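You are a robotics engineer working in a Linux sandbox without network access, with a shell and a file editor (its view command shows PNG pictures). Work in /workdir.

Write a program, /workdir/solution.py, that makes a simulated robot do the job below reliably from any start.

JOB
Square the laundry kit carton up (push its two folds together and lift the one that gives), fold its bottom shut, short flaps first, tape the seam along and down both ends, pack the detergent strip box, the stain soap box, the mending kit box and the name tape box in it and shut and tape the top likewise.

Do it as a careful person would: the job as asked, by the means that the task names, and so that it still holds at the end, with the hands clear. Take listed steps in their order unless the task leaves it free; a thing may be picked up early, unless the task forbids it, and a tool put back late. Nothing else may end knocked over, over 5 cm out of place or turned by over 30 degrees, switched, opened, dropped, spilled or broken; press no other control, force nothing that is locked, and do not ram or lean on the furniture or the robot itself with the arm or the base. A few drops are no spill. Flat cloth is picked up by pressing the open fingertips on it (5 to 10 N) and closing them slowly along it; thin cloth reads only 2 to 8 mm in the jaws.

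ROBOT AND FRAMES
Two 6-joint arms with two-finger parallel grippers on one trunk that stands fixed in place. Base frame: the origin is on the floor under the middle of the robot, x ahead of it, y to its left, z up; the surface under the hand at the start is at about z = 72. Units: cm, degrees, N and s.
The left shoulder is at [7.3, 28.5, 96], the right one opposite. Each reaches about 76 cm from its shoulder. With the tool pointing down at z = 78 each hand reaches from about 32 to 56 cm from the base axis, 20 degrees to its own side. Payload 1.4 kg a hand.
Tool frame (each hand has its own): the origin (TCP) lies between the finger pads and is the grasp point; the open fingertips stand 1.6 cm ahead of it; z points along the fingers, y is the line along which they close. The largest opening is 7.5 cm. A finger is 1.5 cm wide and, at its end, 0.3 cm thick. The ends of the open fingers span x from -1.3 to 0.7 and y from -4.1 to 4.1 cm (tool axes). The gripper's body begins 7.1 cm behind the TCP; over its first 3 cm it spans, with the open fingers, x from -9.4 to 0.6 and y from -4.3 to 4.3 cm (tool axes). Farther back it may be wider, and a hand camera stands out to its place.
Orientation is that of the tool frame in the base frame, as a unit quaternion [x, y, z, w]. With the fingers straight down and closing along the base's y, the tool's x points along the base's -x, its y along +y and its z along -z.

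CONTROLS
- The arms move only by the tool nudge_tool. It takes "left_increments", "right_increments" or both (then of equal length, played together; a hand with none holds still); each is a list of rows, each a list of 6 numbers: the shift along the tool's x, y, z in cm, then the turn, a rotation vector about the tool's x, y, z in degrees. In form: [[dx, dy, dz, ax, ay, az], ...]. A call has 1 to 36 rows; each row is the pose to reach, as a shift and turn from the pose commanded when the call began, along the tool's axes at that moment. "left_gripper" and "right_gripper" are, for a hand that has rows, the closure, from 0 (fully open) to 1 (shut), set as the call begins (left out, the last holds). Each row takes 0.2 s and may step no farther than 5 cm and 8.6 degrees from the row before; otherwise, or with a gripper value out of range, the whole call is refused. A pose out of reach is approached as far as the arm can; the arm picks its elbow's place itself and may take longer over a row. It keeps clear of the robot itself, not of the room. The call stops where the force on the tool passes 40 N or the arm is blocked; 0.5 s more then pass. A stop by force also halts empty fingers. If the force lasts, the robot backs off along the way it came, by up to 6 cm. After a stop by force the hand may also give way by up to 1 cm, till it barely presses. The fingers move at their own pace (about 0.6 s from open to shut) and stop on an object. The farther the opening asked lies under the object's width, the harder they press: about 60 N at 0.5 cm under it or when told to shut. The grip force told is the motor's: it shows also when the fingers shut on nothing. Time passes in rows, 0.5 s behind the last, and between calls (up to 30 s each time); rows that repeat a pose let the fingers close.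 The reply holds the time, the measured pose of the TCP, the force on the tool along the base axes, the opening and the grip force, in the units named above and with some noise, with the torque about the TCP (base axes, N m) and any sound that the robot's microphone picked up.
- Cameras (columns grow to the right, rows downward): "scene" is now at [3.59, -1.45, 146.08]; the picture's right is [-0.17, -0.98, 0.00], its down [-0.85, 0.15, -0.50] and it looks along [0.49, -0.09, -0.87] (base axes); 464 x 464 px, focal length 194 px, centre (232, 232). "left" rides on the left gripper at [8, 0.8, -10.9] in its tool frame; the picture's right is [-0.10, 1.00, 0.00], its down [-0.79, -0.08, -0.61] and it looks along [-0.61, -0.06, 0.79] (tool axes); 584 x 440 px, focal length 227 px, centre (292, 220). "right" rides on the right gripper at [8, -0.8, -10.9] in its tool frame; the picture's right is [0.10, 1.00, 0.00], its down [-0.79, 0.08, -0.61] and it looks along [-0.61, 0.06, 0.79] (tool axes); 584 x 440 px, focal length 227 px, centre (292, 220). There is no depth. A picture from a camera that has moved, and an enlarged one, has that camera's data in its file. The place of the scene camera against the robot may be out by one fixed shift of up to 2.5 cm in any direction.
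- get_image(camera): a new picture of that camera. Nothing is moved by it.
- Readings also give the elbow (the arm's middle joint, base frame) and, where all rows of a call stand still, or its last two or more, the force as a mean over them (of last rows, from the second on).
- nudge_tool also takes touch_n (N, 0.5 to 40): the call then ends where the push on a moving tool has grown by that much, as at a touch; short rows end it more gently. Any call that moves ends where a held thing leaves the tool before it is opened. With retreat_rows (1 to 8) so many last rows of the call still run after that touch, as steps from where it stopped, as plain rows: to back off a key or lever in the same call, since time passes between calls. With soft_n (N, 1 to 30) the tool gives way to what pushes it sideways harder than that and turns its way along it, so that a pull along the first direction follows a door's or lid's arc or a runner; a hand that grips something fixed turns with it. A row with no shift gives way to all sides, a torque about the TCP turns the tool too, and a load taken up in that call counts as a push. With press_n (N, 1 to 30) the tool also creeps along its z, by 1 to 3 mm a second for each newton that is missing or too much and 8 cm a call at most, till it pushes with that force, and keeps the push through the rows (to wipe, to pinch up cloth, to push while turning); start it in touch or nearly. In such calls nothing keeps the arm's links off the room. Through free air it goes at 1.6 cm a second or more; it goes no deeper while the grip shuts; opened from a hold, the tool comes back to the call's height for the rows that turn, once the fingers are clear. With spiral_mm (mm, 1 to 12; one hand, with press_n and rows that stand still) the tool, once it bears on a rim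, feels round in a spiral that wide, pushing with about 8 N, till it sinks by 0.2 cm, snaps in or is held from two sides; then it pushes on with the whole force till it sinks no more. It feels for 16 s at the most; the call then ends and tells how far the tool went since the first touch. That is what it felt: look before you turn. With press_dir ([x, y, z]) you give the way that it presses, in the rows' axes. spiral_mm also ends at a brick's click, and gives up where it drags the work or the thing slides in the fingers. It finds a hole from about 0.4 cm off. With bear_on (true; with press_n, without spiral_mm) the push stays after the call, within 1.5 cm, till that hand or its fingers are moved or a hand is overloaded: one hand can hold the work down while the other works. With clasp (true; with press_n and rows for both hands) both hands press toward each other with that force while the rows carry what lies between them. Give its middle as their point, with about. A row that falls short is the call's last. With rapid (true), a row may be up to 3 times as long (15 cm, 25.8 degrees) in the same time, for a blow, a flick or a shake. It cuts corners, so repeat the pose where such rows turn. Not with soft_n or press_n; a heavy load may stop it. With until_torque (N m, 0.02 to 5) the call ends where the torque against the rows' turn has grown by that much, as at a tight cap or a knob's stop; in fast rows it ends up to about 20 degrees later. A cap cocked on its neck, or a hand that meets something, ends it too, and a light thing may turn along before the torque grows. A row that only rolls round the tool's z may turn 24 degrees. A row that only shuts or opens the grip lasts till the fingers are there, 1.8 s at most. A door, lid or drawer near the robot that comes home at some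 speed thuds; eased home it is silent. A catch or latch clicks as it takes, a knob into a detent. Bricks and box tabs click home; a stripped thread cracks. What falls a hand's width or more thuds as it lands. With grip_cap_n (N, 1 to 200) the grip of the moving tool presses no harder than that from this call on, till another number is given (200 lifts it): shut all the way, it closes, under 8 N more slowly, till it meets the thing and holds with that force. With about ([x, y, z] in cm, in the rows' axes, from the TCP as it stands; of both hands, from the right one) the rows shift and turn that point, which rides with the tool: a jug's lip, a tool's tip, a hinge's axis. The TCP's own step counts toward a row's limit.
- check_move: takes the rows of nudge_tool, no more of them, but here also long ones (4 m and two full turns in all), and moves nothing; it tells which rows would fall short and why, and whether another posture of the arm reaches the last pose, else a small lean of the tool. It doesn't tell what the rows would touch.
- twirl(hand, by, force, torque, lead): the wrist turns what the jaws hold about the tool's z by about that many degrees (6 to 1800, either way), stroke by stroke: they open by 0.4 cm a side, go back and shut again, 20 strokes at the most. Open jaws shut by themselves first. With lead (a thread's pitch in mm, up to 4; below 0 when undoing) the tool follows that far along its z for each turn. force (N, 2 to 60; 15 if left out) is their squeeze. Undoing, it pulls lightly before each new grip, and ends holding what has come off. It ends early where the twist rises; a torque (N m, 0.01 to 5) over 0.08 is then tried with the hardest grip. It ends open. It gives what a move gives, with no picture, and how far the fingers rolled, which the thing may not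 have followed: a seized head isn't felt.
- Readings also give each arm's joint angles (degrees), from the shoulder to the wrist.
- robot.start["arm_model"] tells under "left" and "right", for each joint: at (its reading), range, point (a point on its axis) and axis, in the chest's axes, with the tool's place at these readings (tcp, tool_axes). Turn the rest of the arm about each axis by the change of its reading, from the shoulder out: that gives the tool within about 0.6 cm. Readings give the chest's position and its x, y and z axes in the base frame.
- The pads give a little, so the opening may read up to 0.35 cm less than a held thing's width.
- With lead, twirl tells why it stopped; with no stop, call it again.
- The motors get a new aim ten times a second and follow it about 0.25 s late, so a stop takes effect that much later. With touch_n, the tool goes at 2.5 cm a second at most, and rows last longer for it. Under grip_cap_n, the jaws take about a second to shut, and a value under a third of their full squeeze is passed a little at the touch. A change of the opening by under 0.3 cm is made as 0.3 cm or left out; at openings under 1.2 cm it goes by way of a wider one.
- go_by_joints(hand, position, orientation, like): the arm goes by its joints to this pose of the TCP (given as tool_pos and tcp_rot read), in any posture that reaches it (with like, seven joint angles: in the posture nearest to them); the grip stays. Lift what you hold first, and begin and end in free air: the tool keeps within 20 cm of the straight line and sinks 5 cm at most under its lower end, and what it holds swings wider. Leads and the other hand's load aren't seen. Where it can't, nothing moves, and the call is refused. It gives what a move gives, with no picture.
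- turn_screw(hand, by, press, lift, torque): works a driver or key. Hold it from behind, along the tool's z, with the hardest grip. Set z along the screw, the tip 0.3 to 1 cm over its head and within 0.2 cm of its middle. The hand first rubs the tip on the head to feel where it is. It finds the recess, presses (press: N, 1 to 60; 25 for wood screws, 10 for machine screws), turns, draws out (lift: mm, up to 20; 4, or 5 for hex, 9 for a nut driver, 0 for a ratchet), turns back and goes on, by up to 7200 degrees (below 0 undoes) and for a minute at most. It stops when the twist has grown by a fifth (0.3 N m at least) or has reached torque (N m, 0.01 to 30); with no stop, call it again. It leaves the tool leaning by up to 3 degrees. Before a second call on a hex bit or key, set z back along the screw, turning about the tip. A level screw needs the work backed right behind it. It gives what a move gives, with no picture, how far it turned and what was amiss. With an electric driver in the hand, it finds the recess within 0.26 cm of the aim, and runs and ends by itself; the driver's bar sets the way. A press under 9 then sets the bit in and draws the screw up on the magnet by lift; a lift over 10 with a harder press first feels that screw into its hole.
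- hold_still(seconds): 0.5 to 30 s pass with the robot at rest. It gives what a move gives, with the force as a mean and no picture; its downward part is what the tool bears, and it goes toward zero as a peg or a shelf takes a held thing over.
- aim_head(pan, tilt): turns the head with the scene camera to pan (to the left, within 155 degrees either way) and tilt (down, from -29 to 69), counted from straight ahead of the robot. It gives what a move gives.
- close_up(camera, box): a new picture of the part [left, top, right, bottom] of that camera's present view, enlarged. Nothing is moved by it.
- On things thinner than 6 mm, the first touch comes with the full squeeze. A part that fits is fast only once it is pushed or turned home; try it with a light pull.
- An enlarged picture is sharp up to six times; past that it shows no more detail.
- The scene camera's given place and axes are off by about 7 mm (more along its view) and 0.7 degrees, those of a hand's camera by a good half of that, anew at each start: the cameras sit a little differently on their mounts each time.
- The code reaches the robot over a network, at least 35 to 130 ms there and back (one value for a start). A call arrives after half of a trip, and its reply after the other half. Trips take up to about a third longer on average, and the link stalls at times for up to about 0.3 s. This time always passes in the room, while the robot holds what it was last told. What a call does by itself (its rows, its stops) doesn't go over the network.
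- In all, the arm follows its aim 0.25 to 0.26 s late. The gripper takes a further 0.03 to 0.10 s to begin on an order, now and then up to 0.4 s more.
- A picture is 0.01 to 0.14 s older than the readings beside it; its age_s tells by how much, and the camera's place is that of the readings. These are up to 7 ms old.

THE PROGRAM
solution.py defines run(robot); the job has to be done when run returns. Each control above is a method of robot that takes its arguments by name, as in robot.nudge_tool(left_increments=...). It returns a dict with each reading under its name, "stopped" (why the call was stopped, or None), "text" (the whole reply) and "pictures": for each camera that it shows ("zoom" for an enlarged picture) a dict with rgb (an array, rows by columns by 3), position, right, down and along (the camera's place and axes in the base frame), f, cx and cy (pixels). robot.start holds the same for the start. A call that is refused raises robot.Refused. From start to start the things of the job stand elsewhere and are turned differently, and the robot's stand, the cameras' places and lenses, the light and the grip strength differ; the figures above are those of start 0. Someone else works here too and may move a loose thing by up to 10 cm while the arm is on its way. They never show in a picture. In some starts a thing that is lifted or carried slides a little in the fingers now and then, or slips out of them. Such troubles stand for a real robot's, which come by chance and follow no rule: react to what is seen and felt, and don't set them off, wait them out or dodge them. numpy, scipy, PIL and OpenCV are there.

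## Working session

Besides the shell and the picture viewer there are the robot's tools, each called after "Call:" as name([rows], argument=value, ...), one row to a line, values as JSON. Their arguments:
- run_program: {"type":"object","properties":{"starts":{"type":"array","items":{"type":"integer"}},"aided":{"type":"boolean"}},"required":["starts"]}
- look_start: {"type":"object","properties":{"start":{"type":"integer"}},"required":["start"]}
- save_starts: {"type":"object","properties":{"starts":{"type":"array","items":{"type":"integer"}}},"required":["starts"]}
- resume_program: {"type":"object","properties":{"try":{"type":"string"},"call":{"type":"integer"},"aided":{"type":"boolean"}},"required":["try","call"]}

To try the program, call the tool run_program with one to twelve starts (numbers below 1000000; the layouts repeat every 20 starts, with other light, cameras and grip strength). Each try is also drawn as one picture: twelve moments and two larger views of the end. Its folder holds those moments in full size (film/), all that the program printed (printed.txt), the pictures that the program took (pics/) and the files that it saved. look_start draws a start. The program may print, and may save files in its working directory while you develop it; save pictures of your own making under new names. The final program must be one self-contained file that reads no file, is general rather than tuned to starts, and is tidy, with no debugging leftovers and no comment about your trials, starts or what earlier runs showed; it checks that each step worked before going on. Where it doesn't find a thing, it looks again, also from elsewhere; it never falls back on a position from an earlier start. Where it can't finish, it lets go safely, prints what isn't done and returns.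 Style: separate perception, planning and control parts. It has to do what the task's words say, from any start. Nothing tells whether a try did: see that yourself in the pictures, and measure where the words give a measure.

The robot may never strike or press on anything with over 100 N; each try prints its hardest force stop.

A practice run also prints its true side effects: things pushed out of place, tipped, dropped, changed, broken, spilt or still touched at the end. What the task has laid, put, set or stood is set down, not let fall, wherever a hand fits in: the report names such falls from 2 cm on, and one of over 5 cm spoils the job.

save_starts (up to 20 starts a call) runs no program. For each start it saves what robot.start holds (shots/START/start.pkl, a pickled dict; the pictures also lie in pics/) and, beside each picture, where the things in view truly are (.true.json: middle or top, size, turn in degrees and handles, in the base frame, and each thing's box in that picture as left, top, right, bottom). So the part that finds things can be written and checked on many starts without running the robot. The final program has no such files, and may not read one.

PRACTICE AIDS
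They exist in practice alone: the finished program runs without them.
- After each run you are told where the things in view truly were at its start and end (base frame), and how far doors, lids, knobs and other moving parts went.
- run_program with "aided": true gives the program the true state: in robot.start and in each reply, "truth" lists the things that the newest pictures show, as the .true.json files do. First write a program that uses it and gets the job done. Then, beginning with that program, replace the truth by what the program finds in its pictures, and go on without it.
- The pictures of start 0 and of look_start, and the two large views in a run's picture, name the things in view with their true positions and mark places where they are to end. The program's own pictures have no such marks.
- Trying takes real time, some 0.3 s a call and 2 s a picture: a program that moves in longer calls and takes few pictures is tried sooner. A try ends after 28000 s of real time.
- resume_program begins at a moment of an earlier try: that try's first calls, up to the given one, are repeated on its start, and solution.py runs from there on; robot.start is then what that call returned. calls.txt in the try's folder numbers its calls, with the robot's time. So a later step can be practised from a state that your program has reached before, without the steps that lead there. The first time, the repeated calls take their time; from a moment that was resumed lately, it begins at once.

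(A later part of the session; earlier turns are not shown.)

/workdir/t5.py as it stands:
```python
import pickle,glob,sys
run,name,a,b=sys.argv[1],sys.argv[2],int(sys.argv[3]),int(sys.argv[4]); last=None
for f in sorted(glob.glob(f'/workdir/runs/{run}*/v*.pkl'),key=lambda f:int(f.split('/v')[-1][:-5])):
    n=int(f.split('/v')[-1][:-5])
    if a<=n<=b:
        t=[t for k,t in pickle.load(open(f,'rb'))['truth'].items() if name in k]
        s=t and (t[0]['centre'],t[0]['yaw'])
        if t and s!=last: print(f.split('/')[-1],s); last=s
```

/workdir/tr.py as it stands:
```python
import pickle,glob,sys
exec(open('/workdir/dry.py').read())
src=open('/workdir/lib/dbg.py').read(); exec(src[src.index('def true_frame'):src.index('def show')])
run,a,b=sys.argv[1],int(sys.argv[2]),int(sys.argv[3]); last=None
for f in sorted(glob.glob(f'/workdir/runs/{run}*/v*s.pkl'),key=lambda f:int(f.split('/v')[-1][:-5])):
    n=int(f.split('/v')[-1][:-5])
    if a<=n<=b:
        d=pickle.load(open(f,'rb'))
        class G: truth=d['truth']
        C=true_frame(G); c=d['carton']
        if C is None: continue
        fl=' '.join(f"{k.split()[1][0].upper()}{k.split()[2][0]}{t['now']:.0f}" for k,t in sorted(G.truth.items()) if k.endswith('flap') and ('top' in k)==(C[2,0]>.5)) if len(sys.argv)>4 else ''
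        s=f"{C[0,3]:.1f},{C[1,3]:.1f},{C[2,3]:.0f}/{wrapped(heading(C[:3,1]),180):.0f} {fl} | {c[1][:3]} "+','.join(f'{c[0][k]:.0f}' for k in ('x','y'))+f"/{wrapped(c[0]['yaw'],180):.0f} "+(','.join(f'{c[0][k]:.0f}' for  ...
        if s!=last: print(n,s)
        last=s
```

Call:
run_program(starts=[20,40,41,42,50,52], aided=true)

```text
start 20: the program ran to its end; ended at 243 s after 109 calls; force stops 0; side effects: none; picture: runs/144_start20/film.png
truly, at the start (base frame, cm): laundry kit carton middle [34.5, -21.4, 73.1], turned -137.0 degrees; detergent strip box middle [51.0, -18.0, 74.3], turned -47.0 degrees; laundry kit carton inside top [31.5, -18.1, 80.7], turned -137.0 degrees; stain soap box middle [59.0, -6.1, 74.4], turned 102.0 degrees; mending kit box middle [43.9, -6.5, 74.0], turned 53.0 degrees; name tape box middle [51.1, 6.4, 74.1], turned 61.0 degrees; laundry kit carton left bottom flap middle [31.3, -12.8, 73.7], turned to 0.0 degrees (shut 90.0, open 0.0); laundry kit carton front bottom flap middle [28.4, -14.9, 73.1], turned to 0.0 degrees (shut 90.0, open 0.0); laundry kit carton back wall middle [23.6, -31.6, 74.0], turned to 178.0 degrees (shut 90.0, open 0.0); black work board middle [29.0, -27.9, 72.4], turned -137.0 degrees; laundry kit carton back top flap middle [29.7, -38.1, 74.0], turned to 0.0 degrees (shut 90.0, open 0.0); laundry kit carton back bottom flap middle [17.5, -25.2, 74.0], turned to 0.0 degrees (shut 90.0, open 0.0); laundry kit carton left wall middle [37.1, -19.0, 73.7], turned to 2.0 degrees (shut 90.0, open 0.0); laundry kit carton front top flap middle [40.6, -27.8, 73.1], turned to 0.0 degrees (shut 90.0, open 0.0); laundry kit carton left top flap middle [42.9, -25.1, 73.7], turned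 to 0.0 degrees (shut 90.0, open 0.0); carton leaflet middle [55.5, -48.4, 85.3], turned -142.0 degrees
truly, at the end (base frame, cm): laundry kit carton middle [24.9, -12.8, 73.1], turned -88.0 degrees; detergent strip box middle [53.3, -19.2, 74.3], turned 92.0 degrees; laundry kit carton inside top [20.5, -13.0, 80.7], turned -88.0 degrees; stain soap box middle [59.0, -6.1, 74.4], turned 102.0 degrees; mending kit box middle [42.6, 1.0, 74.0], turned 2.0 degrees; name tape box middle [51.1, 6.4, 74.1], turned 61.0 degrees; laundry kit carton front top flap middle [33.8, -12.5, 73.1], turned to -0.0 degrees (shut 90.0, open 0.0); laundry kit carton back top flap middle [34.4, -27.5, 74.0], turned to 0.4 degrees (shut 90.0, open 0.0); laundry kit carton left top flap middle [33.3, -9.0, 73.7], turned to 0.4 degrees (shut 90.0, open 0.0); laundry kit carton right top flap middle [34.1, -31.0, 73.3], turned to -0.0 degrees (shut 90.0, open 0.0); laundry kit carton left wall middle [24.8, -9.3, 73.7], turned to 2.0 degrees (shut 90.0, open 0.0); black work board middle [29.0, -27.9, 72.4], turned -137.0 degrees; laundry kit carton left bottom flap middle [16.3, -9.6, 73.7], turned to 0.0 degrees (shut 90.0, open 0.0); carton leaflet middle [55.5, -48.4, 85.3], turned -142.0 degrees; laundry kit carton front bottom flap middle [16.1, -13.1, 73.1], turned to 0.0 degrees (shut 90.0, open 0.0); laundry kit carton back wall middle [25.5, -27.8, 74.0], turned to 178.0 degrees (shut 90.0, open 0.0)
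truly, parts that move: laundry kit carton left bottom flap turns from 90 (shut) to 0 (open) degrees: 0 at the start, 0 to 0 on the way, 0 at the end; laundry kit carton front bottom flap turns from 90 (shut) to 0 (open) degrees: 0 at the start, 0 to 0 on the way, 0 at the end; laundry kit carton back wall turns from 90 (shut) to 0 (open) degrees: 178 at the start, 178 to 178 on the way, 178 at the end; laundry kit carton back top flap turns from 90 (shut) to 0 (open) degrees: 0 at the start, 0 to 0.4 on the way, 0.4 at the end; laundry kit carton back bottom flap turns from 90 (shut) to 0 (open) degrees: 0 at the start, 0 to 0 on the way, 0 at the end; laundry kit carton left wall turns from 90 (shut) to 0 (open) degrees: 2 at the start, 2 to 2 on the way, 2 at the end; laundry kit carton front top flap turns from 90 (shut) to 0 (open) degrees: 0 at the start, 0 to 0 on the way, -0 at the end; laundry kit carton left top flap turns from 90 (shut) to 0 (open) degrees: 0 at the start, 0 to 0.4 on the way, 0.4 at the end
  folds -3.0 (12, 0, 22) (0, -7)
Stopped: the hands have no room at the folds. Not done: square the carton up; stand it on its top flaps; fold the bottom shut; tape the bottom; turn t

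start 40: the program ran to its end; ended at 1100 s after 570 calls; force stops 0; side effects: lk carton is still touched; picture: runs/144_start40/film.png
truly, at the start (base frame, cm): detergent strip box middle [51.0, -18.0, 74.3], turned -47.0 degrees; laundry kit carton inside top [31.5, -18.1, 80.7], turned -137.0 degrees; stain soap box middle [59.0, -6.1, 74.4], turned 102.0 degrees; mending kit box middle [43.9, -6.5, 74.0], turned 53.0 degrees; name tape box middle [51.1, 6.4, 74.1], turned 61.0 degrees; laundry kit carton left bottom flap middle [31.3, -12.8, 73.7], turned to 0.0 degrees (shut 90.0, open 0.0); laundry kit carton back wall middle [23.6, -31.6, 74.0], turned to 178.0 degrees (shut 90.0, open 0.0); black work board middle [29.0, -27.9, 72.4], turned -137.0 degrees; laundry kit carton front bottom flap middle [28.4, -14.9, 73.1], turned to 0.0 degrees (shut 90.0, open 0.0); laundry kit carton back top flap middle [29.7, -38.1, 74.0], turned to 0.0 degrees (shut 90.0, open 0.0); laundry kit carton back bottom flap middle [17.5, -25.2, 74.0], turned to 0.0 degrees (shut 90.0, open 0.0); laundry kit carton left wall middle [37.1, -19.0, 73.7], turned to 2.0 degrees (shut 90.0, open 0.0); laundry kit carton front top flap middle [40.6, -27.8, 73.1], turned to 0.0 degrees (shut 90.0, open 0.0); laundry kit carton left top flap middle [42.9, -25.2, 73.7], turned to 0.0 degrees (shut 90.0, open 0.0); carton leaflet middle [55.5, -48.5, 85.3], turned -142.0 degrees; red tape gun middle [5.2, -50.7, 75.8], turned -47.0 degrees
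truly, at the end (base frame, cm): laundry kit carton middle [23.0, -14.6, 80.8], turned -107.0 degrees; detergent strip box middle [53.4, -19.3, 74.3], turned 92.0 degrees; laundry kit carton inside top [24.4, -15.1, 89.5], turned -107.0 degrees; stain soap box middle [59.0, -6.2, 74.4], turned 102.0 degrees; mending kit box middle [43.9, 3.4, 74.0], turned 29.0 degrees; laundry kit carton right wall middle [24.5, -26.7, 86.7], turned to 90.7 degrees (shut 90.0, open 0.0); laundry kit carton right bottom flap middle [22.5, -22.2, 89.2], turned to 99.5 degrees (shut 90.0, open 0.0); laundry kit carton back wall middle [32.4, -17.3, 92.6], turned to 89.3 degrees (shut 90.0, open 0.0); laundry kit carton back bottom flap middle [26.4, -15.5, 92.9], turned to 90.4 degrees (shut 90.0, open 0.0); laundry kit carton right top flap middle [30.7, -28.6, 81.3], turned to -0.0 degrees (shut 90.0, open 0.0); laundry kit carton left wall middle [31.0, -5.3, 86.7], turned to 90.7 degrees (shut 90.0, open 0.0); laundry kit carton left bottom flap middle [26.5, -7.9, 89.6], turned to 91.8 degrees (shut 90.0, open 0.0); laundry kit carton front bottom flap middle [21.6, -14.2, 86.9], turned to 90.4 degrees (shut 90.0, open 0.0); laundry kit carton back top flap middle [38.9, -19.3, 86.9], turned to 1.4 degrees (shut 90.0, open 0.0); laundry kit carton left top flap middle [37.2, -7.3, 81.3], turned to 1.2 degrees (shut 90.0, open 0.0); black work board middle [29.0, -27.9, 72.4], turned -137.0 degrees
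truly, parts that move: laundry kit carton left bottom flap turns from 90 (shut) to 0 (open) degrees: 0 at the start, 0 to 151.9 on the way, 91.8 at the end; laundry kit carton back wall turns from 90 (shut) to 0 (open) degrees: 178 at the start, 45.9 to 178 on the way, 89.3 at the end; laundry kit carton front bottom flap turns from 90 (shut) to 0 (open) degrees: 0 at the start, -38.6 to 90.7 on the way, 90.4 at the end; laundry kit carton back top flap turns from 90 (shut) to 0 (open) degrees: 0 at the start, -1.4 to 3.3 on the way, 1.4 at the end; laundry kit carton back bottom flap turns from 90 (shut) to 0 (open) degrees: 0 at the start, -43 to 90.5 on the way, 90.4 at the end; laundry kit carton left wall turns from 90 (shut) to 0 (open) degrees: 2 at the start, 2 to 134.1 on the way, 90.7 at the end; laundry kit carton front top flap turns from 90 (shut) to 0 (open) degrees: 0 at the start, -1.5 to 3.1 on the way, 0.5 at the end; laundry kit carton left top flap turns from 90 (shut) to 0 (open) degrees: 0 at the start, 0 to 1.6 on the way, 1.2 at the end
#569 1092s <lambd 28,-16,87/73 | 33,-18/71 90,90,90,90,90 
Stopped: the carton is not seen as it should be. Not done: turn the carton over; pack the four boxes; fold the top shut; tape the top; put the tape gu

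start 41: the program ran to its end; ended at 1215 s after 606 calls; force stops 0; side effects: none; picture: runs/144_start41/film.png
truly, at the start (base frame, cm): laundry kit carton middle [29.7, -7.3, 73.1], turned -92.0 degrees; detergent strip box middle [41.5, 12.1, 74.3], turned -155.0 degrees; laundry kit carton inside top [25.3, -7.2, 80.7], turned -92.0 degrees; stain soap box middle [26.5, 25.6, 74.4], turned -90.0 degrees; mending kit box middle [29.8, 14.7, 74.0], turned -103.0 degrees; name tape box middle [19.8, 24.6, 74.1], turned 100.0 degrees; laundry kit carton left wall middle [29.8, -3.8, 73.7], turned to 2.0 degrees (shut 90.0, open 0.0); laundry kit carton left top flap middle [38.3, -4.1, 73.7], turned to 0.0 degrees (shut 90.0, open 0.0); laundry kit carton front top flap middle [38.6, -7.6, 73.1], turned to 0.0 degrees (shut 90.0, open 0.0); laundry kit carton left bottom flap middle [21.3, -3.5, 73.7], turned to 0.0 degrees (shut 90.0, open 0.0); black work board middle [30.4, -15.9, 72.4], turned -92.0 degrees; laundry kit carton front bottom flap middle [20.8, -7.0, 73.1], turned to 0.0 degrees (shut 90.0, open 0.0); laundry kit carton back wall middle [29.2, -22.3, 74.0], turned to 178.0 degrees (shut 90.0, open 0.0); laundry kit carton back top flap middle [38.1, -22.6, 74.0], turned to 0.0 degrees (shut 90.0, open 0.0); laundry kit carton back bottom flap middle [20.4, -22.0, 74.0], turned to 0.0 degrees (shut 90.0, open 0.0); laundry kit carton right wall middle [29.1, -25.8, 73.3], turned to 2.0 degrees (shut 90.0, open 0.0)
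truly, at the end (base frame, cm): laundry kit carton middle [36.2, 2.1, 78.1], turned -21.0 degrees; detergent strip box middle [37.0, -1.9, 75.0], turned 157.0 degrees; mending kit box middle [37.8, -3.6, 77.6], turned -22.0 degrees; name tape box middle [16.9, 8.8, 74.1], turned 82.0 degrees; laundry kit carton front top flap middle [36.6, 3.3, 86.8], turned to -19.2 degrees (shut 90.0, open 0.0); laundry kit carton left top flap middle [21.0, -0.2, 86.1], turned to -30.3 degrees (shut 90.0, open 0.0); laundry kit carton left wall middle [22.7, -0.9, 78.1], turned to 91.6 degrees (shut 90.0, open 0.0); laundry kit carton left bottom flap middle [26.2, -2.4, 73.8], turned to 95.1 degrees (shut 90.0, open 0.0); laundry kit carton right top flap middle [45.3, -9.8, 86.2], turned to -28.7 degrees (shut 90.0, open 0.0); carton leaflet middle [65.2, -17.9, 85.3], turned -86.0 degrees; laundry kit carton right bottom flap middle [40.1, -7.6, 73.5], turned to 90.1 degrees (shut 90.0, open 0.0); laundry kit carton back wall middle [30.2, -12.1, 78.1], turned to 88.4 degrees (shut 90.0, open 0.0); laundry kit carton back top flap middle [29.8, -13.1, 86.8], turned to -17.5 degrees (shut 90.0, open 0.0); red tape gun middle [29.0, -50.8, 75.8], turned 14.0 degrees; laundry kit carton right wall middle [43.6, -9.1, 78.1], turned to 91.6 degrees (shut 90.0, open 0.0); black work board middle [30.5, -15.9, 72.4], turned -92.0 degrees
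truly, parts that move: laundry kit carton left wall turns from 90 (shut) to 0 (open) degrees: 2 at the start, 2 to 134.4 on the way, 91.6 at the end; laundry kit carton left top flap turns from 90 (shut) to 0 (open) degrees: 0 at the start, -55.7 to 0.7 on the way, -30.3 at the end; laundry kit carton front top flap turns from 90 (shut) to 0 (open) degrees: 0 at the start, -38.7 to 2.9 on the way, -19.2 at the end; laundry kit carton left bottom flap turns from 90 (shut) to 0 (open) degrees: 0 at the start, 0 to 166 on the way, 95.1 at the end; laundry kit carton front bottom flap turns from 90 (shut) to 0 (open) degrees: 0 at the start, -38.4 to 90.6 on the way, 90.4 at the end; laundry kit carton back wall turns from 90 (shut) to 0 (open) degrees: 178 at the start, 45.6 to 178 on the way, 88.4 at the end; laundry kit carton back top flap turns from 90 (shut) to 0 (open) degrees: 0 at the start, -36 to 2 on the way, -17.5 at the end; laundry kit carton back bottom flap turns from 90 (shut) to 0 (open) degrees: 0 at the start, -37.9 to 90.7 on the way, 90.4 at the end
#605 1207s pack 33,-5,78/-22 Lb=95 | 33,-4/-20 90,-27,-20,-36,-20 
Stopped: the name tape box cannot be pushed within reach. Not done: pack the four boxes; fold the top shut; tape the top; put the tape gun back.

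start 42: the program ran to its end; ended at 2047 s after 1024 calls; force stops 2, the hardest at 43 N; side effects: none; picture: runs/144_start42/film.png
truly, at the start (base frame, cm): laundry kit carton middle [34.8, -2.1, 73.1], turned -90.0 degrees; detergent strip box middle [54.9, 22.7, 74.1], turned 0.0 degrees; laundry kit carton inside top [30.4, -2.0, 80.7], turned -90.0 degrees; stain soap box middle [39.9, 16.8, 74.4], turned -84.0 degrees; mending kit box middle [31.0, 20.5, 74.0], turned -87.0 degrees; name tape box middle [33.1, 32.0, 74.1], turned -91.0 degrees; laundry kit carton front bottom flap middle [25.9, -2.0, 73.1], turned to 0.0 degrees (shut 90.0, open 0.0); laundry kit carton left bottom flap middle [26.3, 1.5, 73.7], turned to 0.0 degrees (shut 90.0, open 0.0); laundry kit carton back bottom flap middle [25.8, -17.0, 74.0], turned to 0.0 degrees (shut 90.0, open 0.0); laundry kit carton left wall middle [34.8, 1.4, 73.7], turned to 2.0 degrees (shut 90.0, open 0.0); black work board middle [35.7, -10.6, 72.4], turned -90.0 degrees; laundry kit carton back wall middle [34.7, -17.1, 74.0], turned to 178.0 degrees (shut 90.0, open 0.0); laundry kit carton right bottom flap middle [26.2, -20.5, 73.3], turned to -0.0 degrees (shut 90.0, open 0.0); laundry kit carton right wall middle [34.7, -20.6, 73.3], turned to 2.0 degrees (shut 90.0, open 0.0); laundry kit carton left top flap middle [43.3, 1.4, 73.7], turned to 0.0 degrees (shut 90.0, open 0.0); laundry kit carton front top flap middle [43.7, -2.1, 73.1], turned to 0.0 degrees (shut 90.0, open 0.0)
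truly, at the end (base frame, cm): laundry kit carton middle [40.2, -0.7, 78.1], turned -33.0 degrees; detergent strip box middle [39.4, -8.8, 75.0], turned -33.0 degrees; mending kit box middle [39.4, -9.1, 77.5], turned -33.0 degrees; name tape box middle [34.8, -13.2, 77.8], turned 147.0 degrees; laundry kit carton back top flap middle [31.3, -13.5, 87.0], turned to -4.0 degrees (shut 90.0, open 0.0); laundry kit carton left top flap middle [29.5, -3.0, 82.3], turned to 98.4 degrees (shut 90.0, open 0.0); laundry kit carton front top flap middle [38.5, -3.2, 85.5], turned to 53.6 degrees (shut 90.0, open 0.0); laundry kit carton left wall middle [26.4, -0.8, 78.1], turned to 91.5 degrees (shut 90.0, open 0.0); laundry kit carton back wall middle [31.4, -13.3, 78.1], turned to 88.5 degrees (shut 90.0, open 0.0); laundry kit carton left bottom flap middle [29.6, -3.0, 73.8], turned to 94.9 degrees (shut 90.0, open 0.0); laundry kit carton right top flap middle [42.0, -10.9, 82.9], turned to 88.4 degrees (shut 90.0, open 0.0); black work board middle [35.8, -10.5, 72.4], turned -90.0 degrees; laundry kit carton front bottom flap middle [38.1, -3.8, 73.1], turned to 90.0 degrees (shut 90.0, open 0.0); laundry kit carton right wall middle [45.1, -13.1, 78.1], turned to 91.5 degrees (shut 90.0, open 0.0); red tape gun middle [35.7, -42.7, 75.8], turned 35.0 degrees
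truly, parts that move: laundry kit carton front bottom flap turns from 90 (shut) to 0 (open) degrees: 0 at the start, -28.3 to 90.6 on the way, 90 at the end; laundry kit carton left bottom flap turns from 90 (shut) to 0 (open) degrees: 0 at the start, 0 to 163.6 on the way, 94.9 at the end; laundry kit carton back bottom flap turns from 90 (shut) to 0 (open) degrees: 0 at the start, -43.2 to 90.6 on the way, 90 at the end; laundry kit carton left wall turns from 90 (shut) to 0 (open) degrees: 2 at the start, 2 to 134.6 on the way, 91.5 at the end; laundry kit carton back wall turns from 90 (shut) to 0 (open) degrees: 178 at the start, 45.4 to 178 on the way, 88.5 at the end; laundry kit carton right bottom flap turns from 90 (shut) to 0 (open) degrees: -0 at the start, -0 to 163.6 on the way, 89.7 at the end; laundry kit carton right wall turns from 90 (shut) to 0 (open) degrees: 2 at the start, 2 to 134.6 on the way, 91.5 at the end; laundry kit carton left top flap turns from 90 (shut) to 0 (open) degrees: 0 at the start, -56.8 to 161.8 on the way, 98.4 at the end
#1023 2043s <lambd 36,-7,78/-34 Bt=-4 Ft=54 Lt=98 Rt=88 | 38,-6/-34 90,90,51,16,-6 
Stopped: the flaps do not fold shut. Not done: fold the top shut; tape the top; put the tape gun back.

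start 50: the program ran to its end; ended at 1894 s after 959 calls; force stops 0; side effects: none; picture: runs/144_start50/film.png
truly, at the start (base frame, cm): detergent strip box middle [59.0, -16.4, 74.3], turned 22.0 degrees; laundry kit carton inside top [32.9, -17.1, 80.7], turned -134.0 degrees; stain soap box middle [67.4, -7.0, 74.4], turned 148.0 degrees; mending kit box middle [48.9, -1.2, 74.0], turned -131.0 degrees; name tape box middle [44.9, 5.5, 74.1], turned -137.0 degrees; laundry kit carton left wall middle [38.5, -17.6, 73.7], turned to 2.0 degrees (shut 90.0, open 0.0); black work board middle [30.9, -27.0, 72.4], turned -134.0 degrees; laundry kit carton back wall middle [25.7, -30.9, 74.0], turned to 178.0 degrees (shut 90.0, open 0.0); laundry kit carton front bottom flap middle [29.7, -14.0, 73.1], turned to 0.0 degrees (shut 90.0, open 0.0); laundry kit carton left bottom flap middle [32.4, -11.7, 73.7], turned to 0.0 degrees (shut 90.0, open 0.0); laundry kit carton front top flap middle [42.5, -26.3, 73.1], turned to 0.0 degrees (shut 90.0, open 0.0); laundry kit carton left top flap middle [44.7, -23.5, 73.7], turned to 0.0 degrees (shut 90.0, open 0.0); laundry kit carton back bottom flap middle [19.3, -24.8, 74.0], turned to 0.0 degrees (shut 90.0, open 0.0); laundry kit carton back top flap middle [32.1, -37.1, 74.0], turned to 0.0 degrees (shut 90.0, open 0.0); carton leaflet middle [62.2, -46.7, 85.3], turned -133.0 degrees
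truly, at the end (base frame, cm): laundry kit carton middle [31.2, -16.8, 78.1], turned 121.0 degrees; laundry kit carton front top flap middle [34.5, -14.8, 83.2], turned to 90.3 degrees (shut 90.0, open 0.0); laundry kit carton left top flap middle [41.7, -19.2, 82.3], turned to 97.9 degrees (shut 90.0, open 0.0); laundry kit carton right top flap middle [34.0, -6.7, 82.8], turned to 90.0 degrees (shut 90.0, open 0.0); laundry kit carton left wall middle [43.6, -22.5, 78.1], turned to 91.1 degrees (shut 90.0, open 0.0); laundry kit carton back top flap middle [41.2, -11.0, 83.2], turned to 90.3 degrees (shut 90.0, open 0.0); laundry kit carton right wall middle [32.1, -3.3, 78.1], turned to 91.1 degrees (shut 90.0, open 0.0); black work board middle [31.0, -27.0, 72.4], turned -134.0 degrees; laundry kit carton back wall middle [44.5, -9.1, 78.1], turned to 88.9 degrees (shut 90.0, open 0.0); red tape gun middle [9.1, -51.1, 75.8], turned -24.0 degrees; carton leaflet middle [62.2, -46.7, 85.3], turned -133.0 degrees
truly, parts that move: laundry kit carton left wall turns from 90 (shut) to 0 (open) degrees: 2 at the start, 2 to 135 on the way, 91.1 at the end; laundry kit carton back wall turns from 90 (shut) to 0 (open) degrees: 178 at the start, 45 to 178 on the way, 88.9 at the end; laundry kit carton front bottom flap turns from 90 (shut) to 0 (open) degrees: 0 at the start, -37 to 90.6 on the way, 90 at the end; laundry kit carton left bottom flap turns from 90 (shut) to 0 (open) degrees: 0 at the start, -1.8 to 166.5 on the way, 97.8 at the end; laundry kit carton front top flap turns from 90 (shut) to 0 (open) degrees: 0 at the start, -39.1 to 91 on the way, 90.3 at the end; laundry kit carton left top flap turns from 90 (shut) to 0 (open) degrees: 0 at the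 start, -59.7 to 161.1 on the way, 97.9 at the end; laundry kit carton back bottom flap turns from 90 (shut) to 0 (open) degrees: 0 at the start, -41.1 to 90.8 on the way, 90 at the end; laundry kit carton back top flap turns from 90 (shut) to 0 (open) degrees: 0 at the start, -39.9 to 90.3 on the way, 90.3 at the end
  width 2.34 [ 2. -0. 25.]
#959 1894s finish 38,-13,78/-59 | 38,-14/-60 90,90,90,90,90

start 52: the program ran to its end; ended at 1663 s after 813 calls; force stops 0; side effects: none; picture: runs/144_start52/film.png
truly, at the start (base frame, cm): laundry kit carton middle [35.5, -9.1, 73.1], turned -90.0 degrees; detergent strip box middle [50.0, 8.7, 74.3], turned 51.0 degrees; laundry kit carton inside top [31.1, -9.1, 80.7], turned -90.0 degrees; stain soap box middle [32.1, 20.1, 74.4], turned -87.0 degrees; mending kit box middle [44.4, 24.5, 74.0], turned 5.0 degrees; name tape box middle [24.0, 15.4, 74.1], turned -93.0 degrees; laundry kit carton left wall middle [35.5, -5.6, 73.7], turned to 2.0 degrees (shut 90.0, open 0.0); laundry kit carton left bottom flap middle [27.0, -5.6, 73.7], turned to 0.0 degrees (shut 90.0, open 0.0); laundry kit carton front bottom flap middle [26.6, -9.1, 73.1], turned to 0.0 degrees (shut 90.0, open 0.0); black work board middle [36.5, -17.6, 72.4], turned -90.0 degrees; laundry kit carton left top flap middle [44.0, -5.5, 73.7], turned to 0.0 degrees (shut 90.0, open 0.0); laundry kit carton front top flap middle [44.4, -9.1, 73.1], turned to 0.0 degrees (shut 90.0, open 0.0); laundry kit carton back wall middle [35.5, -24.1, 74.0], turned to 178.0 degrees (shut 90.0, open 0.0); laundry kit carton back bottom flap middle [26.7, -24.1, 74.0], turned to 0.0 degrees (shut 90.0, open 0.0); laundry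 kit carton back top flap middle [44.4, -24.0, 74.0], turned to 0.0 degrees (shut 90.0, open 0.0); carton leaflet middle [71.5, -7.6, 85.3], turned -100.0 degrees
truly, at the end (base frame, cm): laundry kit carton middle [31.4, -17.4, 78.1], turned 122.0 degrees; laundry kit carton front top flap middle [34.6, -15.4, 83.2], turned to 90.2 degrees (shut 90.0, open 0.0); laundry kit carton left top flap middle [41.7, -19.6, 82.1], turned to 100.1 degrees (shut 90.0, open 0.0); laundry kit carton right top flap middle [34.0, -7.0, 82.8], turned to 90.0 degrees (shut 90.0, open 0.0); laundry kit carton left wall middle [43.7, -22.8, 78.1], turned to 89.5 degrees (shut 90.0, open 0.0); laundry kit carton back top flap middle [41.1, -11.2, 83.2], turned to 90.3 degrees (shut 90.0, open 0.0); laundry kit carton right wall middle [32.0, -3.8, 78.1], turned to 89.5 degrees (shut 90.0, open 0.0); black work board middle [36.6, -17.6, 72.4], turned -90.0 degrees; laundry kit carton back wall middle [44.4, -9.2, 78.1], turned to 90.5 degrees (shut 90.0, open 0.0); red tape gun middle [36.8, -51.2, 75.8], turned 0.0 degrees; carton leaflet middle [71.5, -7.6, 85.3], turned -100.0 degrees
truly, parts that move: laundry kit carton left wall turns from 90 (shut) to 0 (open) degrees: 2 at the start, 2 to 134.2 on the way, 89.5 at the end; laundry kit carton left bottom flap turns from 90 (shut) to 0 (open) degrees: 0 at the start, 0 to 157.8 on the way, 89.7 at the end; laundry kit carton front bottom flap turns from 90 (shut) to 0 (open) degrees: 0 at the start, -29.7 to 90.7 on the way, 90 at the end; laundry kit carton left top flap turns from 90 (shut) to 0 (open) degrees: 0 at the start, -59.5 to 166 on the way, 100.1 at the end; laundry kit carton front top flap turns from 90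 (shut) to 0 (open) degrees: 0 at the start, -39 to 90.9 on the way, 90.2 at the end; laundry kit carton back wall turns from 90 (shut) to 0 (open) degrees: 178 at the start, 45.8 to 178 on the way, 90.5 at the end; laundry kit carton back bottom flap turns from 90 (shut) to 0 (open) degrees: 0 at the start, -41.1 to 90.8 on the way, 90 at the end; laundry kit carton back top flap turns from 90 (shut) to 0 (open) degrees: 0 at the start, -38.5 to 90.4 on the way, 90.3 at the end
  width 2.19 [ 2. -0.  2.]
#813 1662s finish 38,-13,78/-58 | 36,-14/-58 90,90,90,90,90
```

```bash
cd /workdir; F='^  edge\|^  push\|^  hold \|^  width\|^  confirm\|^  lid\|^  taped\|^\[\|^  fit'; echo == 20; grep -v "$F" runs/144_start20/log.txt | cut -c1-170; echo == 40; grep -v "$F" runs/144_start40/log.txt | cut -c1-170 | head -80
```

```text
== 20
#25 62s begin | 28,-27/41 2,0,0,0,0 
  shove carto right 2.9 [ 13.4 -12.8   0. ] 6.5 [48. 34. 48.] 16.4 14.8
  stroke [ 0.   0.1 -0.4] [ 0. -0.  5.]
-0.4 [ 0.1  0.1 -0.2] [-0. -1.  2.]
  bring [-3.7  0.4  0. ] 14 (np.float64(-2.4514544526850144), (0, 10, 22), (25, -7))
  shove carto right 0.4 [-18.6  -7.3   0. ] 6.5 [  0.  10. 180.] 15.4 8.3
  stroke [ 0.  -0.1 -0.8] [ 1. -1.  3.]
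-0.5 [ 0.1 -0.1 -0.5] [-0. -1. -1.]
  bring [-5.9  2.   0. ] 31 (np.float64(-1.8597321327553602), (0, 10, 13), (-12, -7))
  shove carto right 3.8 [-18.6  -9.2   0. ] 6.5 [ 59.  10. -31.] 10.5 5.6
  stroke [ 0.1 -0.  -0.8] [-1.  1.  3.]
-0.8 [ 0.2 -0.1 -0.8] [2. 0. 2.]
  bring [-8.   2.3  0. ] 49 (np.float64(-3.0234698600427015), (12, 0, 22), (0, -7))
  relay mendi right 3.4 (180, 0, 18, 0) [42.  0.  0.]
  relay deter right 4.4 (0, 1.3, 0, 0) [ 52. -20.  90.]
#108 227s clear_ | 24,-21/90 3,0,0,0,0 
  folds -3.0 (12, 0, 22) (0, -7)
Stopped: the hands have no room at the folds. Not done: square the carton up; stand it on its top flaps; fold the bottom shut; tape the bottom; turn the carton over; pack
== 40
#25 58s begin | 28,-27/41 2,0,0,0,0 
  shove carto right 0.1 [-18.6  -7.3   0. ] 6.5 [ -3.  10. 180.] 16.6 7.7
  stroke [ 0.1 -0.2 -0.1] [ 1. -0.  1.]
0.1 [-0.1 -0.2  0.3] [ 0. -3.  2.]
  bring [-2.3  3.7  0. ] 14 (np.float64(-1.1346876726421566), (0, 10, 22), (0, -7))
  shove carto right 2.4 [-18.6  -7.3   0. ] 6.5 [ 54.  10. 180.] 9.9 3.2
  stroke [-0.1  0.  -0.2] [1. 2. 3.]
-0.2 [-0.1 -0.2  0.1] [ 1. -3.  3.]
  bring [-4.1  5.8  0. ] 31 (np.float64(0.5162636294192711), (0, 10, 13), (-25, -7))
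  shove carto right 3.8 [-18.6  -9.2   0. ] 4.5 [ 66.  10. -24.] 5.2 1.9
  stroke [-0.  -0.  -0.4] [-0.  1.  3.]
-0.0 [ 0.1 -0.2  0. ] [-0. -0. -0.]
  bring [-5.6  5.9  0. ] 42 (np.float64(1.6517390330205206), (0, 10, 13), (-12, -7))
  relay deter right 2.3 (180, -2.6, 6, 0) [ 53. -20. -90.]
#93 179s clear_ | 29,-20/83 2,0,0,0,0 
  folds 1.7 (0, 10, 13) (-12, -7)
#130 262s square 33,-12,81/80 Lw=91 | 33,-13/78 90,0,0,0,0 
  stand right 0.5 [ 3. 35. -1. 44.] [-80.  33. -18.] 0.4
#149 300s stand 34,-16,86/13 Bb=-13 | 33,-17/11 90,0,0,0,0 
  pinch 5.0 2.9 15.6
#197 L p=26.4,-16.8,91.7 c=27.6,-16.2,91.5 F=-4,1,2 R p=36.8,-19.8,91.6 c=36.8,-19.8,91.6 F=2,-1,3 Bb=-22 Fb=-19 Lb=87 Rb=74  STOP ow 3: the arm would meet the other arm;
  shorts [2. 0. 1.] [-5.  1.  5.] -5.2 None
#228 468s <lambd 33,-17,86/-7 Bb=53 Fb=54 Lb=92 Rb=100 | 32,-17/-9 90,90,55,90,54 
  plan gun_place right 0.1 (<<run_path>.Gun object at 0x7fb2dff9e2d0>,)
  tape 33 -18 -58 2.9 [  3. -54. -25.   0.   0.]
  gun (0, 0, 1) [  6. -53. -48.   0.   0.] -0.2 0 [  3. -54. -25.   0.   0.] [0 0 1]
the tape gun was not gripped; trying again
  gun (0, 0, 1) [  6. -53. -48.   0.   0.] -0.3 0 [  3. -54. -25.   0.   0.] [0 0 1]
the tape gun was not gripped; trying again
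  gun (0, 0, 1) [  6. -53. -47.   0.   0.] -0.1 0 [  3. -54. -25.   0.   0.] [0 0 1]
the tape gun was not gripped; trying again
  gun (0, 0, 1) [  6. -53. -47.   0.   0.] -0.9 0 [  7. -59. 191.   0.   0.] [0 0 1]
  shove tape  right 1.1 [0.  5.4 0. ] 3 [-78.  22. 180.] 10.8 8.7
  stroke [0.  0.1 0.6] [ 1. -0.  2.]
0.6 [0.1 0.6 0.6] [10.  5. 14.]
  gun (0, 0, 1) [  4. -55. -50.   0.   0.] 1.4 0 [  3. -54. -25.   0.   0.] [0 0 1]
the tape gun was not gripped; trying again
  gun (0, 0, 1) [  5. -55. -51.   0.   0.] 1.3 0 [  3. -54. -25.   0.   0.] [0 0 1]
  gun (0, 0, 1) [  4. -56. -37.   0.   0.] 2.7 0 [  3. -54. -25.   0.   0.] [0 0 1]
  pinch 5.0 3.6 16.7
  pinch 7.4 5.3 16.6
#435 842s tape_e 33,-18,86/-52 Bb=90 Fb=91 | 32,-18/-54 90,90,90,90,90 rip snap
  pair 0.8 ((60, 50, 30, 0.3), (-30, 28, 0, 0.6))
  pinch 5.0 4.0 22.9
  pinch 5.0 4.2 16.3
  pair 1.0 ((-90, 50, 30, 0.3), (-60, 28, 30, 0.6))
  pinch 5.0 4.3 22.4
#528 1017s tape_e 33,-18,86/-55 | 33,-19/-58 90,90,90,90,90 rip snap
  pinch 5.0 3.8 22.6
  pinch 7.2 4.0 22.5
  pinch 9.3 7.5 22.3
  pair 0.7 ((0, 55, 40, 0.6), (-90, 35, -20, 0.6))
  pair 0.2 ((0, 55, 40, 0.6), (-90, 35, 0, 0.6))
  tip {-557: np.float64(0.7), -377: np.float64(0.2)}
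  pinch 9.0 8.9 23.1
#569 1092s <lambd 28,-16,87/73 | 33,-18/71 90,90,90,90,90 
Stopped: the carton is not seen as it should be. Not done: turn the carton over; pack the four boxes; fold the top shut; tape the top; put the tape gun back.
```

```bash
cd /workdir; F='^  edge\|^  push\|^  hold \|^  width\|^  confirm\|^  lid\|^  taped\|^\[\|^  fit'; echo == 41; grep -v "$F" runs/144_start41/log.txt | cut -c1-170 | tail -22; python3 t5.py 144_start41 "name tape box" 500 720; echo == 42; grep -v "$F" runs/144_start42/log.txt | cut -c1-170 | tail -32; grep holder runs/144_start5*/log.txt
```

```text
== 41
the name tape box has been moved; trying again
  pack name  -4.9 (0, 1.3, 24, 0)
  relay name  None -4.0 None None
  shove name  left -0.3 [-4.5 -0.   0. ] 9 [  9.  45. 180.] 50.5 44.0
#552 L p=17.1,21.0,79.4 c=17.1,21.0,79.4 F=-1,0,0  STOP ow 5: the arm would meet the robot's body; short by 0.5 cm and q=[ 16.  41. 120.  63.  77.  19.]
the name tape box has been moved; trying again
  pack name  -5.0 (0, 0, 12, -7)
  relay name  None -4.0 None None
  shove name  left -0.4 [-4.5 -0.   0. ] 9 [ 10.  45. 180.] 50.4 44.1
#570 L p=17.4,21.0,79.3 c=17.4,21.0,79.3 F=-0,0,-0  STOP ow 5: the arm would meet the robot's body; short by 0.4 cm and q=[ 16.  41. 120.  62.  77.  20.]
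#574 L p=16.7,21.0,80.0 c=16.7,21.0,80.0 F=-1,0,0  STOP ow 2: the arm would meet the robot's body; short by 0.4 cm and q=[ 17.  40. 120.  64.  77.  21.]
#576 L p=16.8,20.9,80.4 c=16.8,20.9,80.4 F=-1,1,-0  STOP ow 1: the arm would meet the robot's body; short by 0.8 cm and q=[ 17.  39. 120.  64.  77.  22.]
the name tape box has been moved; trying again
  pack name  -4.9 (0, 1.3, 24, 0)
  relay name  None -4.0 None None
  shove name  left -0.2 [-4.5  0.2 -0. ] 9 [ 10.  45. 180.] 50.5 48.8
  stroke [0.2 0.  0.5] [0. 0. 0.]
1.1 [0. 0. 1.] [-2.  1.  1.]
  pack name  -4.9 (0, 1.3, 24, 0)
  relay name  None -4.0 None None
#605 1207s pack 33,-5,78/-22 Lb=95 | 33,-4/-20 90,-27,-20,-36,-20 
Stopped: the name tape box cannot be pushed within reach. Not done: pack the four boxes; fold the top shut; tape the top; put the tape gun back.
v501s.pkl ([19.8, 24.6, 74.1], 100.0)
v532l.pkl ([17.7, 17.3, 74.1], 90.0)
v604l.pkl ([16.9, 8.8, 74.1], 82.0)
== 42
#521 1053s pack 35,-2,78/-27 | 36,-2/-27 90,-34,-14,-30,-25 
  pack name  3.9 (180, -1.3, 12, 0)
  stow [-1.3 12.  13.   3.8] depth 0.3
  inside 0.9 0.5 7.0 1.8
#543 1089s pack 35,-2,78/-27 | 36,-2/-27 90,-34,-14,-30,-25 
  shorts [ 6. -2.  6.] [-1.  1.  2.] -1.6 None
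  holder -1.4 [-3. -4. 25.]
  pinch 9.0 11.5 15.6
  pinch 9.0 11.3 15.4
  pair -0.1 ((80,), (95,))
  pair -0.1 ((80,), (95,))
  pair -0.1 ((80,), (95,))
  shorts [ 3. -5.  6.] [-1.  0.  1.] 0.9 None
  holder -1.1 [-2. -2. 16.]
#746 L p=36.5,-5.5,83.6 c=36.5,-5.5,83.6 F=-0,1,1 R p=38.4,-9.2,86.2 c=38.4,-9.2,86.2 F=-2,-3,6 Bb=90 Bt=53 Fb=90 Ft=84 Lb=95 Lt=98 Rt=90  STOP in row 3 (right hand): the
#747 L p=36.8,-5.3,83.8 c=36.8,-5.3,83.8 F=-0,1,1 R p=38.6,-9.1,86.1 c=38.6,-9.1,86.1 F=-7,-7,16  STOP in row 15 (right hand): the force on the tool passed its limit
  pinch 9.0 9.1 15.5
  pair -0.1 ((80,), (95,))
  pair -0.1 ((80,), (95,))
  pair -0.1 ((80,), (95,))
  shorts [ 3. -3.  7.] [-2.  0.  2.] -0.3 None
  pair -0.1 ((80,), (95,))
  pair -0.1 ((80,), (95,))
  pair -0.1 ((80,), (95,))
  shorts [ 3. -6. 10.] [-2.  0.  2.] -1.5 None
  pinch 9.0 12.0 15.1
  pair -0.1 ((80,), (95,))
  pair -0.1 ((80,), (95,))
  pair -0.1 ((80,), (95,))
  shorts [ 3. -7.  9.] [-2.  1.  1.] -1.6 None
#1023 2043s <lambd 36,-7,78/-34 Bt=-4 Ft=54 Lt=98 Rt=88 | 38,-6/-34 90,90,51,16,-6 
Stopped: the flaps do not fold shut. Not done: fold the top shut; tape the top; put the tape gun back.
runs/144_start50/log.txt:  holder -2.5 [-3. -2. 20.]
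runs/144_start52/log.txt:  holder -2.4 [-2. -1. 16.]
```

```bash
cd /workdir; python3 tr.py 144_start42 543 900 f | head -34; python3 tr.py 144_start40 528 570 | tail; sed -n 150,247p lib/h_turn.py
```

```text
545 34.7,-2.3,78/-27 Bt-20 Ft-17 Lt-31 Rt-35 | upr 36,-2/-27 90,-34,-14,-30,-25
550 34.7,-2.3,78/-27 Bt-20 Ft-17 Lt-31 Rt-35 | upr 36,-2/-27 90,-34,-18,-30,-24
571 34.5,-2.2,78/-27 Bt-20 Ft-17 Lt98 Rt70 | upr 36,-2/-27 90,-34,-18,-30,-24
575 34.5,-2.1,78/-27 Bt-20 Ft-17 Lt98 Rt70 | upr 36,-2/-27 90,70,-23,90,-22
607 36.3,0.7,78/-24 Bt31 Ft52 Lt98 Rt89 | upr 36,-2/-27 90,70,-23,90,-22
612 36.3,0.7,78/-24 Bt31 Ft52 Lt98 Rt89 | upr 38,1/-23 90,90,52,90,29
624 35.2,-8.1,78/-11 Bt31 Ft52 Lt98 Rt89 | upr 37,-8/-23 90,90,52,90,29
629 35.2,-8.1,78/-11 Bt31 Ft52 Lt98 Rt89 | upr 37,-8/-11 90,90,52,90,29
641 34.9,-8.2,78/-16 Bt31 Ft52 Lt98 Rt89 | upr 37,-8/-23 90,90,52,90,29
645 34.9,-8.2,78/-16 Bt31 Ft52 Lt98 Rt89 | upr 37,-8/-15 90,90,52,90,29
649 34.9,-8.2,78/-16 Bt31 Ft52 Lt98 Rt89 | upr 37,-8/-15 90,90,52,5,30
662 34.9,-8.4,78/-15 Bt25 Ft52 Lt98 Rt89 | upr 37,-8/-15 90,90,-12,5,-12
666 34.9,-8.4,78/-15 Bt25 Ft52 Lt98 Rt89 | upr 37,-8/-15 90,90,50,0,23
678 34.9,-8.4,78/-16 Bt25 Ft52 Lt98 Rt89 | upr 37,-8/-15 90,90,-12,0,-12
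682 34.9,-8.4,78/-16 Bt25 Ft52 Lt98 Rt89 | upr 36,-8/-15 90,90,53,0,24
694 34.9,-8.4,78/-16 Bt25 Ft52 Lt98 Rt89 | upr 36,-8/-15 90,90,-12,0,-12
699 34.9,-8.4,78/-15 Bt25 Ft52 Lt98 Rt89 | upr 36,-9/-15 90,80,53,-0,23
720 35.0,-6.7,78/-24 Bt-3 Ft52 Lt98 Rt89 | upr 36,-9/-15 90,80,53,-0,23
724 35.0,-6.7,78/-24 Bt-3 Ft52 Lt98 Rt89 | upr 36,-7/-23 90,90,53,90,-7
754 36.8,-3.8,78/-17 Bt24 Ft52 Lt98 Rt89 | upr 36,-7/-23 90,90,53,90,-7
759 36.8,-3.8,78/-17 Bt24 Ft52 Lt98 Rt89 | upr 39,-4/-17 90,90,49,7,29
771 35.3,-8.0,78/-14 Bt24 Ft52 Lt98 Rt89 | upr 37,-8/-17 90,90,49,7,29
775 35.3,-8.0,78/-14 Bt24 Ft52 Lt98 Rt89 | upr 37,-8/-14 90,90,49,7,29
779 35.3,-7.9,78/-14 Bt24 Ft52 Lt98 Rt89 | upr 37,-8/-13 90,80,49,90,23
791 35.3,-8.0,78/-14 Bt17 Ft52 Lt98 Rt89 | upr 37,-8/-13 90,80,-12,90,-12
796 35.3,-8.0,78/-14 Bt17 Ft52 Lt98 Rt89 | upr 37,-8/-13 90,90,49,5,15
808 35.3,-8.0,78/-14 Bt17 Ft52 Lt98 Rt89 | upr 37,-8/-13 90,90,-12,5,-12
813 35.3,-8.0,78/-14 Bt17 Ft52 Lt98 Rt89 | upr 37,-8/-13 90,90,52,2,15
825 35.3,-8.0,78/-14 Bt17 Ft52 Lt98 Rt89 | upr 37,-8/-13 90,90,-12,2,-12
830 35.3,-8.0,78/-13 Bt17 Ft52 Lt98 Rt89 | upr 37,-8/-13 90,90,49,90,15
850 35.5,-5.8,78/-24 Bt-4 Ft53 Lt98 Rt88 | upr 37,-8/-13 90,90,49,90,15
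854 35.4,-5.8,78/-24 Bt-4 Ft53 Lt98 Rt88 | upr 37,-5/-24 90,80,53,11,-9
866 35.4,-5.8,78/-24 Bt-4 Ft53 Lt98 Rt88 | upr 37,-5/-24 90,80,-12,11,-12
871 35.4,-5.7,78/-24 Bt-4 Ft53 Lt98 Rt88 | upr 37,-5/-24 90,80,53,90,-9
530 33.0,-18.1,86/-55  | sti 33,-19/-58 
543 32.9,-17.7,86/76  | sti 33,-18/71 
547 32.9,-17.7,86/76  | sti 32,-18/73 
559 27.9,-16.0,87/73  | lyi 33,-18/71 
563 27.8,-16.0,87/73  | lyi 33,-18/71 
567 27.7,-16.0,87/73  | lyi 33,-18/71 
        the short walls are held, and `height` how high its middle stands."""
        start = level(self.carton['x'], self.carton['y'], toward, BOARD_Z)
        edge, middle, stages = np.array([reach, 0, 0]), np.array([0, 0, height]), []
        down = level(*place, toward + turn, BOARD_Z) @ pose(p=[-height, 0, 0])
        landing = apply(down, rot(Y, roll) @ (middle - edge))
        for angle, s, up in ((0, 0, 0), (0.15 * roll, 0.1, 0.6), (0.4 * roll, 0.3, 1), (0.7 * roll, 0.6, 1), (roll, 1, 1),
                             (roll, 1, -0.2), (0.7 * roll + 27, 1, -0.3), (0.35 * roll + 58, 1, -0.3), (90, 1, -0.1)):
            R = rot(Z, toward + turn * s) @ rot(Y, angle)
            foot = down[:3, 3] if s == 1 else apply(start, middle) * (1 - s) + landing * s - R @ (middle - edge)
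            motion = pose(R, [*foot[:2], BOARD_Z + up]) @ pose(p=-edge) @ inv(start)
            stages.append((motion, R[:, 1] * (min(angle, roll) - roll / 2) + Z * turn * (s - 0.5)))
        points = apply(start, [[pinch[0], side * HALF[0], pinch[1]] for side in (1, -1)])
        return self.plan_carry(points, stages, 12, (55, 45, 65, 35), (0, 20, -20, 40, -40), (0.6,))

    def turn_over(self, place):
        """Tip the carton from its stilts onto a long wall, and on to its shut end."""
        lower, upper = dict.fromkeys(Carton.LOWER, 90), dict.fromkeys(Carton.UPPER, 90)
        for _ in range(4):
            if self.carton.stance == 'upright':
                return
            if self.carton.stance == 'stilts':
                self.shift_to(*place, self.carton['yaw'] + wrapped(heading(self.leftward(place)) - self.carton['yaw'], 180), (5, 15))
                ways, tipping = (self.carton['yaw'] - 90, self.carton['yaw'] + 90), ((-5, 14), HALF[1], WALL + FLAP)
            else:
                ways, tipping = (self.carton['yaw'] - 90,), ((-3.3, 8), WALL + PLY, HALF[1])
            turn = np.clip(wrapped(heading(self.leftward(place)) - self.carton['yaw'], 180), -20, 20)
            plans = {toward: self.plan_tipping(toward, place, turn, *tipping) for toward in ways}
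            toward = max(plans, key=lambda toward: plans[toward][0])
            print('  tip', {round(k): round(v[0], 1) for k, v in plans.items()})
            if plans[toward][0] < -0.5:
                raise Failed('the hands cannot tip the carton')
            self.carry(*plans[toward][1:], 9.0)
            yaw = toward + turn + 90
            stances = [Carton(*place, yaw, 'lying', **upper), Carton(*place, yaw, 'upright', **lower), Carton(*place, yaw, 'stilts', **upper)]
            self.find_carton(stances.pop(self.carton.stance == 'lying'), 9, 20, stances)
        if self.carton.stance != 'upright':
            raise Upset('the carton has not turned over')

    def raising(self, place, toward):
        """The poses of the lying tube's middle as it is lifted by its near end, swung round and pivoted upright."""
        lying, reach = self.carton, WALL + FLAP

        def tilted(edge, yaw, tilt, up=0.0):
            return level(*edge, yaw, BOARD_Z + up) @ pose(rot(Y, tilt)) @ pose(p=[-reach, 0, HALF[1]])

        yaw, edge = lying['yaw'] - 90, place - HALF[1] * rot(Z, toward)[:2, 0]
        start = tilted(lying.foot[:2, 3] + reach * rot(Z, yaw)[:2, 0], yaw, 0)
        hanging, stages = tilted(edge, toward, HANGING, 1.5), [start]
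        for s, tilt, up in ((0, 16, 0), (0, HANGING, 1.5), (0.33, HANGING, 1.5), (0.67, HANGING, 1.5)):
            T = tilted((0, 0), yaw + wrapped(toward - yaw) * s, tilt, up)
            T[:2, 3] = start[:2, 3] * (1 - s) + hanging[:2, 3] * s
            stages.append(T)
        return stages + [hanging] + [tilted(edge, toward, tilt) for tilt in np.linspace(HANGING, 90, 7)]

    def stand_up(self, place):
        """Take the lying tube by the roof's near flap, let it hang, and pivot it upright on its far end."""
        lying, plans = self.carton, []
        aims = [(toward, *(place + share * (lying.foot[:2, 3] - place) + (ahead, 0))) for share, ahead in ((0, 0), (0.8, 0), (0.8, 3))
                for toward in (-80, -72, -90, 70, 80)]
        stages = {aim: self.raising(np.array(aim[1:]), aim[0]) for aim in aims}
        hull = np.array(list(itertools.product(np.linspace(-1, 1, 9), np.linspace(-1, 1, 5), (-1, 1)))) * [WALL + FLAP, *HALF]
        hulls = {aim: np.column_stack([np.vstack([apply(T, hull) for T in way]), np.zeros(len(way) * len(hull))]) for aim, way in stages.items()}
        free = {aim: min(obstacle.distance(balls[len(hull):]) for obstacle in [PLATFORM, *self.obstacles([lying])]) for aim, balls in hulls.items()}
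        costs = {aim: max(0.0, 2 - free[aim]) + 0.1 * (i % 5) + 1.0 * (i > 4) for i, aim in enumerate(aims)}

        def way(along, veer, roll, bend, aim):
            z, y = rot(Z, veer) @ X, Z * roll
            grip = pose(np.column_stack([np.cross(y, z), y, z]), [-WALL - FLAP + 2.4, along, HALF[1] - PLY])
            start, bends = stages[aim][0], [bend, bend - 6] + [24] * 5 + [22, 20, 17, 14, 11, 8]
            bent = start @ shifted(turned(grip, Y, bend, grip[:3, 3]), 0.8 * Z)
            held = [T @ turned(grip, Y, angle, [-WALL, 0, HALF[1]]) for T, angle in zip(stages[aim], bends)]
            return [shifted(bent, -3.2 * start[:3, 0] + 3.5 * Z), shifted(bent, -2.3 * start[:3, 0]), bent, *held, shifted(held[-1], 4 * Z)]

        for side, arm in self.arms.items():
            options = variants(np.array([3, 0, 5.5, -3]) * arm.way, np.array([35, 50, 20, 62, 0]) * -arm.way, (1, -1), (30, 37, 44))
            options = [(0.5 * cost + 0.03 * choice[3] + costs[aim], (*choice, aim)) for cost, choice in options for aim in sorted(aims, key=costs.get)[:8]]
            plans.append((*self.ranked(side, options, way, 5.0, but=[lying])[0][:3], side))
        _, left, choice, side = max(plans, key=lambda plan: plan[0])
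        print('  stand', side, round(left, 1), np.array(choice[:4]), np.round(choice[4]), round(free[choice[4]], 1))
        if left < -1.5:
            raise Failed('no hand can stand the carton up')
        arm, poses = self.arms[side], way(*choice)
        self.make_way(self.other(side).side, np.vstack([*arm.kin.balls(arm.kin.solve(np.array(poses)), OPEN), hulls[choice[4]][::3]]))
        self.go(side, poses[0], 5.0)
        self.confirm(lying)
        self.reach(**{side: poses[1:3]}, speed=8)
        self.move(**{side: poses[3]}, speed=3, grip={side: 0.0}, hold=2)
        self.move(**{side: poses[4:9]}, speed=8, spin=25, hold=3)
        self.move(**{side: shifted(poses[9], -2.5 * Z)}, speed=1.5, touch_n=4)
        low = np.clip(arm.aim[2, 3] - poses[9][2, 3], -2.5, 1.0) - 0.15
        self.move(**{side: [shifted(T, low * Z * k) for T, k in zip(poses[10:-1], (1, 1, 0.9, 0.7, 0.4, 0))]}, speed=5)
        self.move(**{side: shifted(arm.aim, -2 * Z)}, speed=2, touch_n=4)
        self.move(**{side: arm.aim}, grip={side: 4.0}, hold=3)
        self.move(**{side: shifted(arm.aim, 7 * Z)}, speed=10)
        toward, x, y = choice[4]
        self.find_carton(Carton(x, y, toward - 90, 'stilts'), 9, 20, [lying, lying.changed(x=x, y=y, yaw=toward + 90)])
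        if self.carton.stance == 'lying':
            raise Upset('the carton has fallen back')
```

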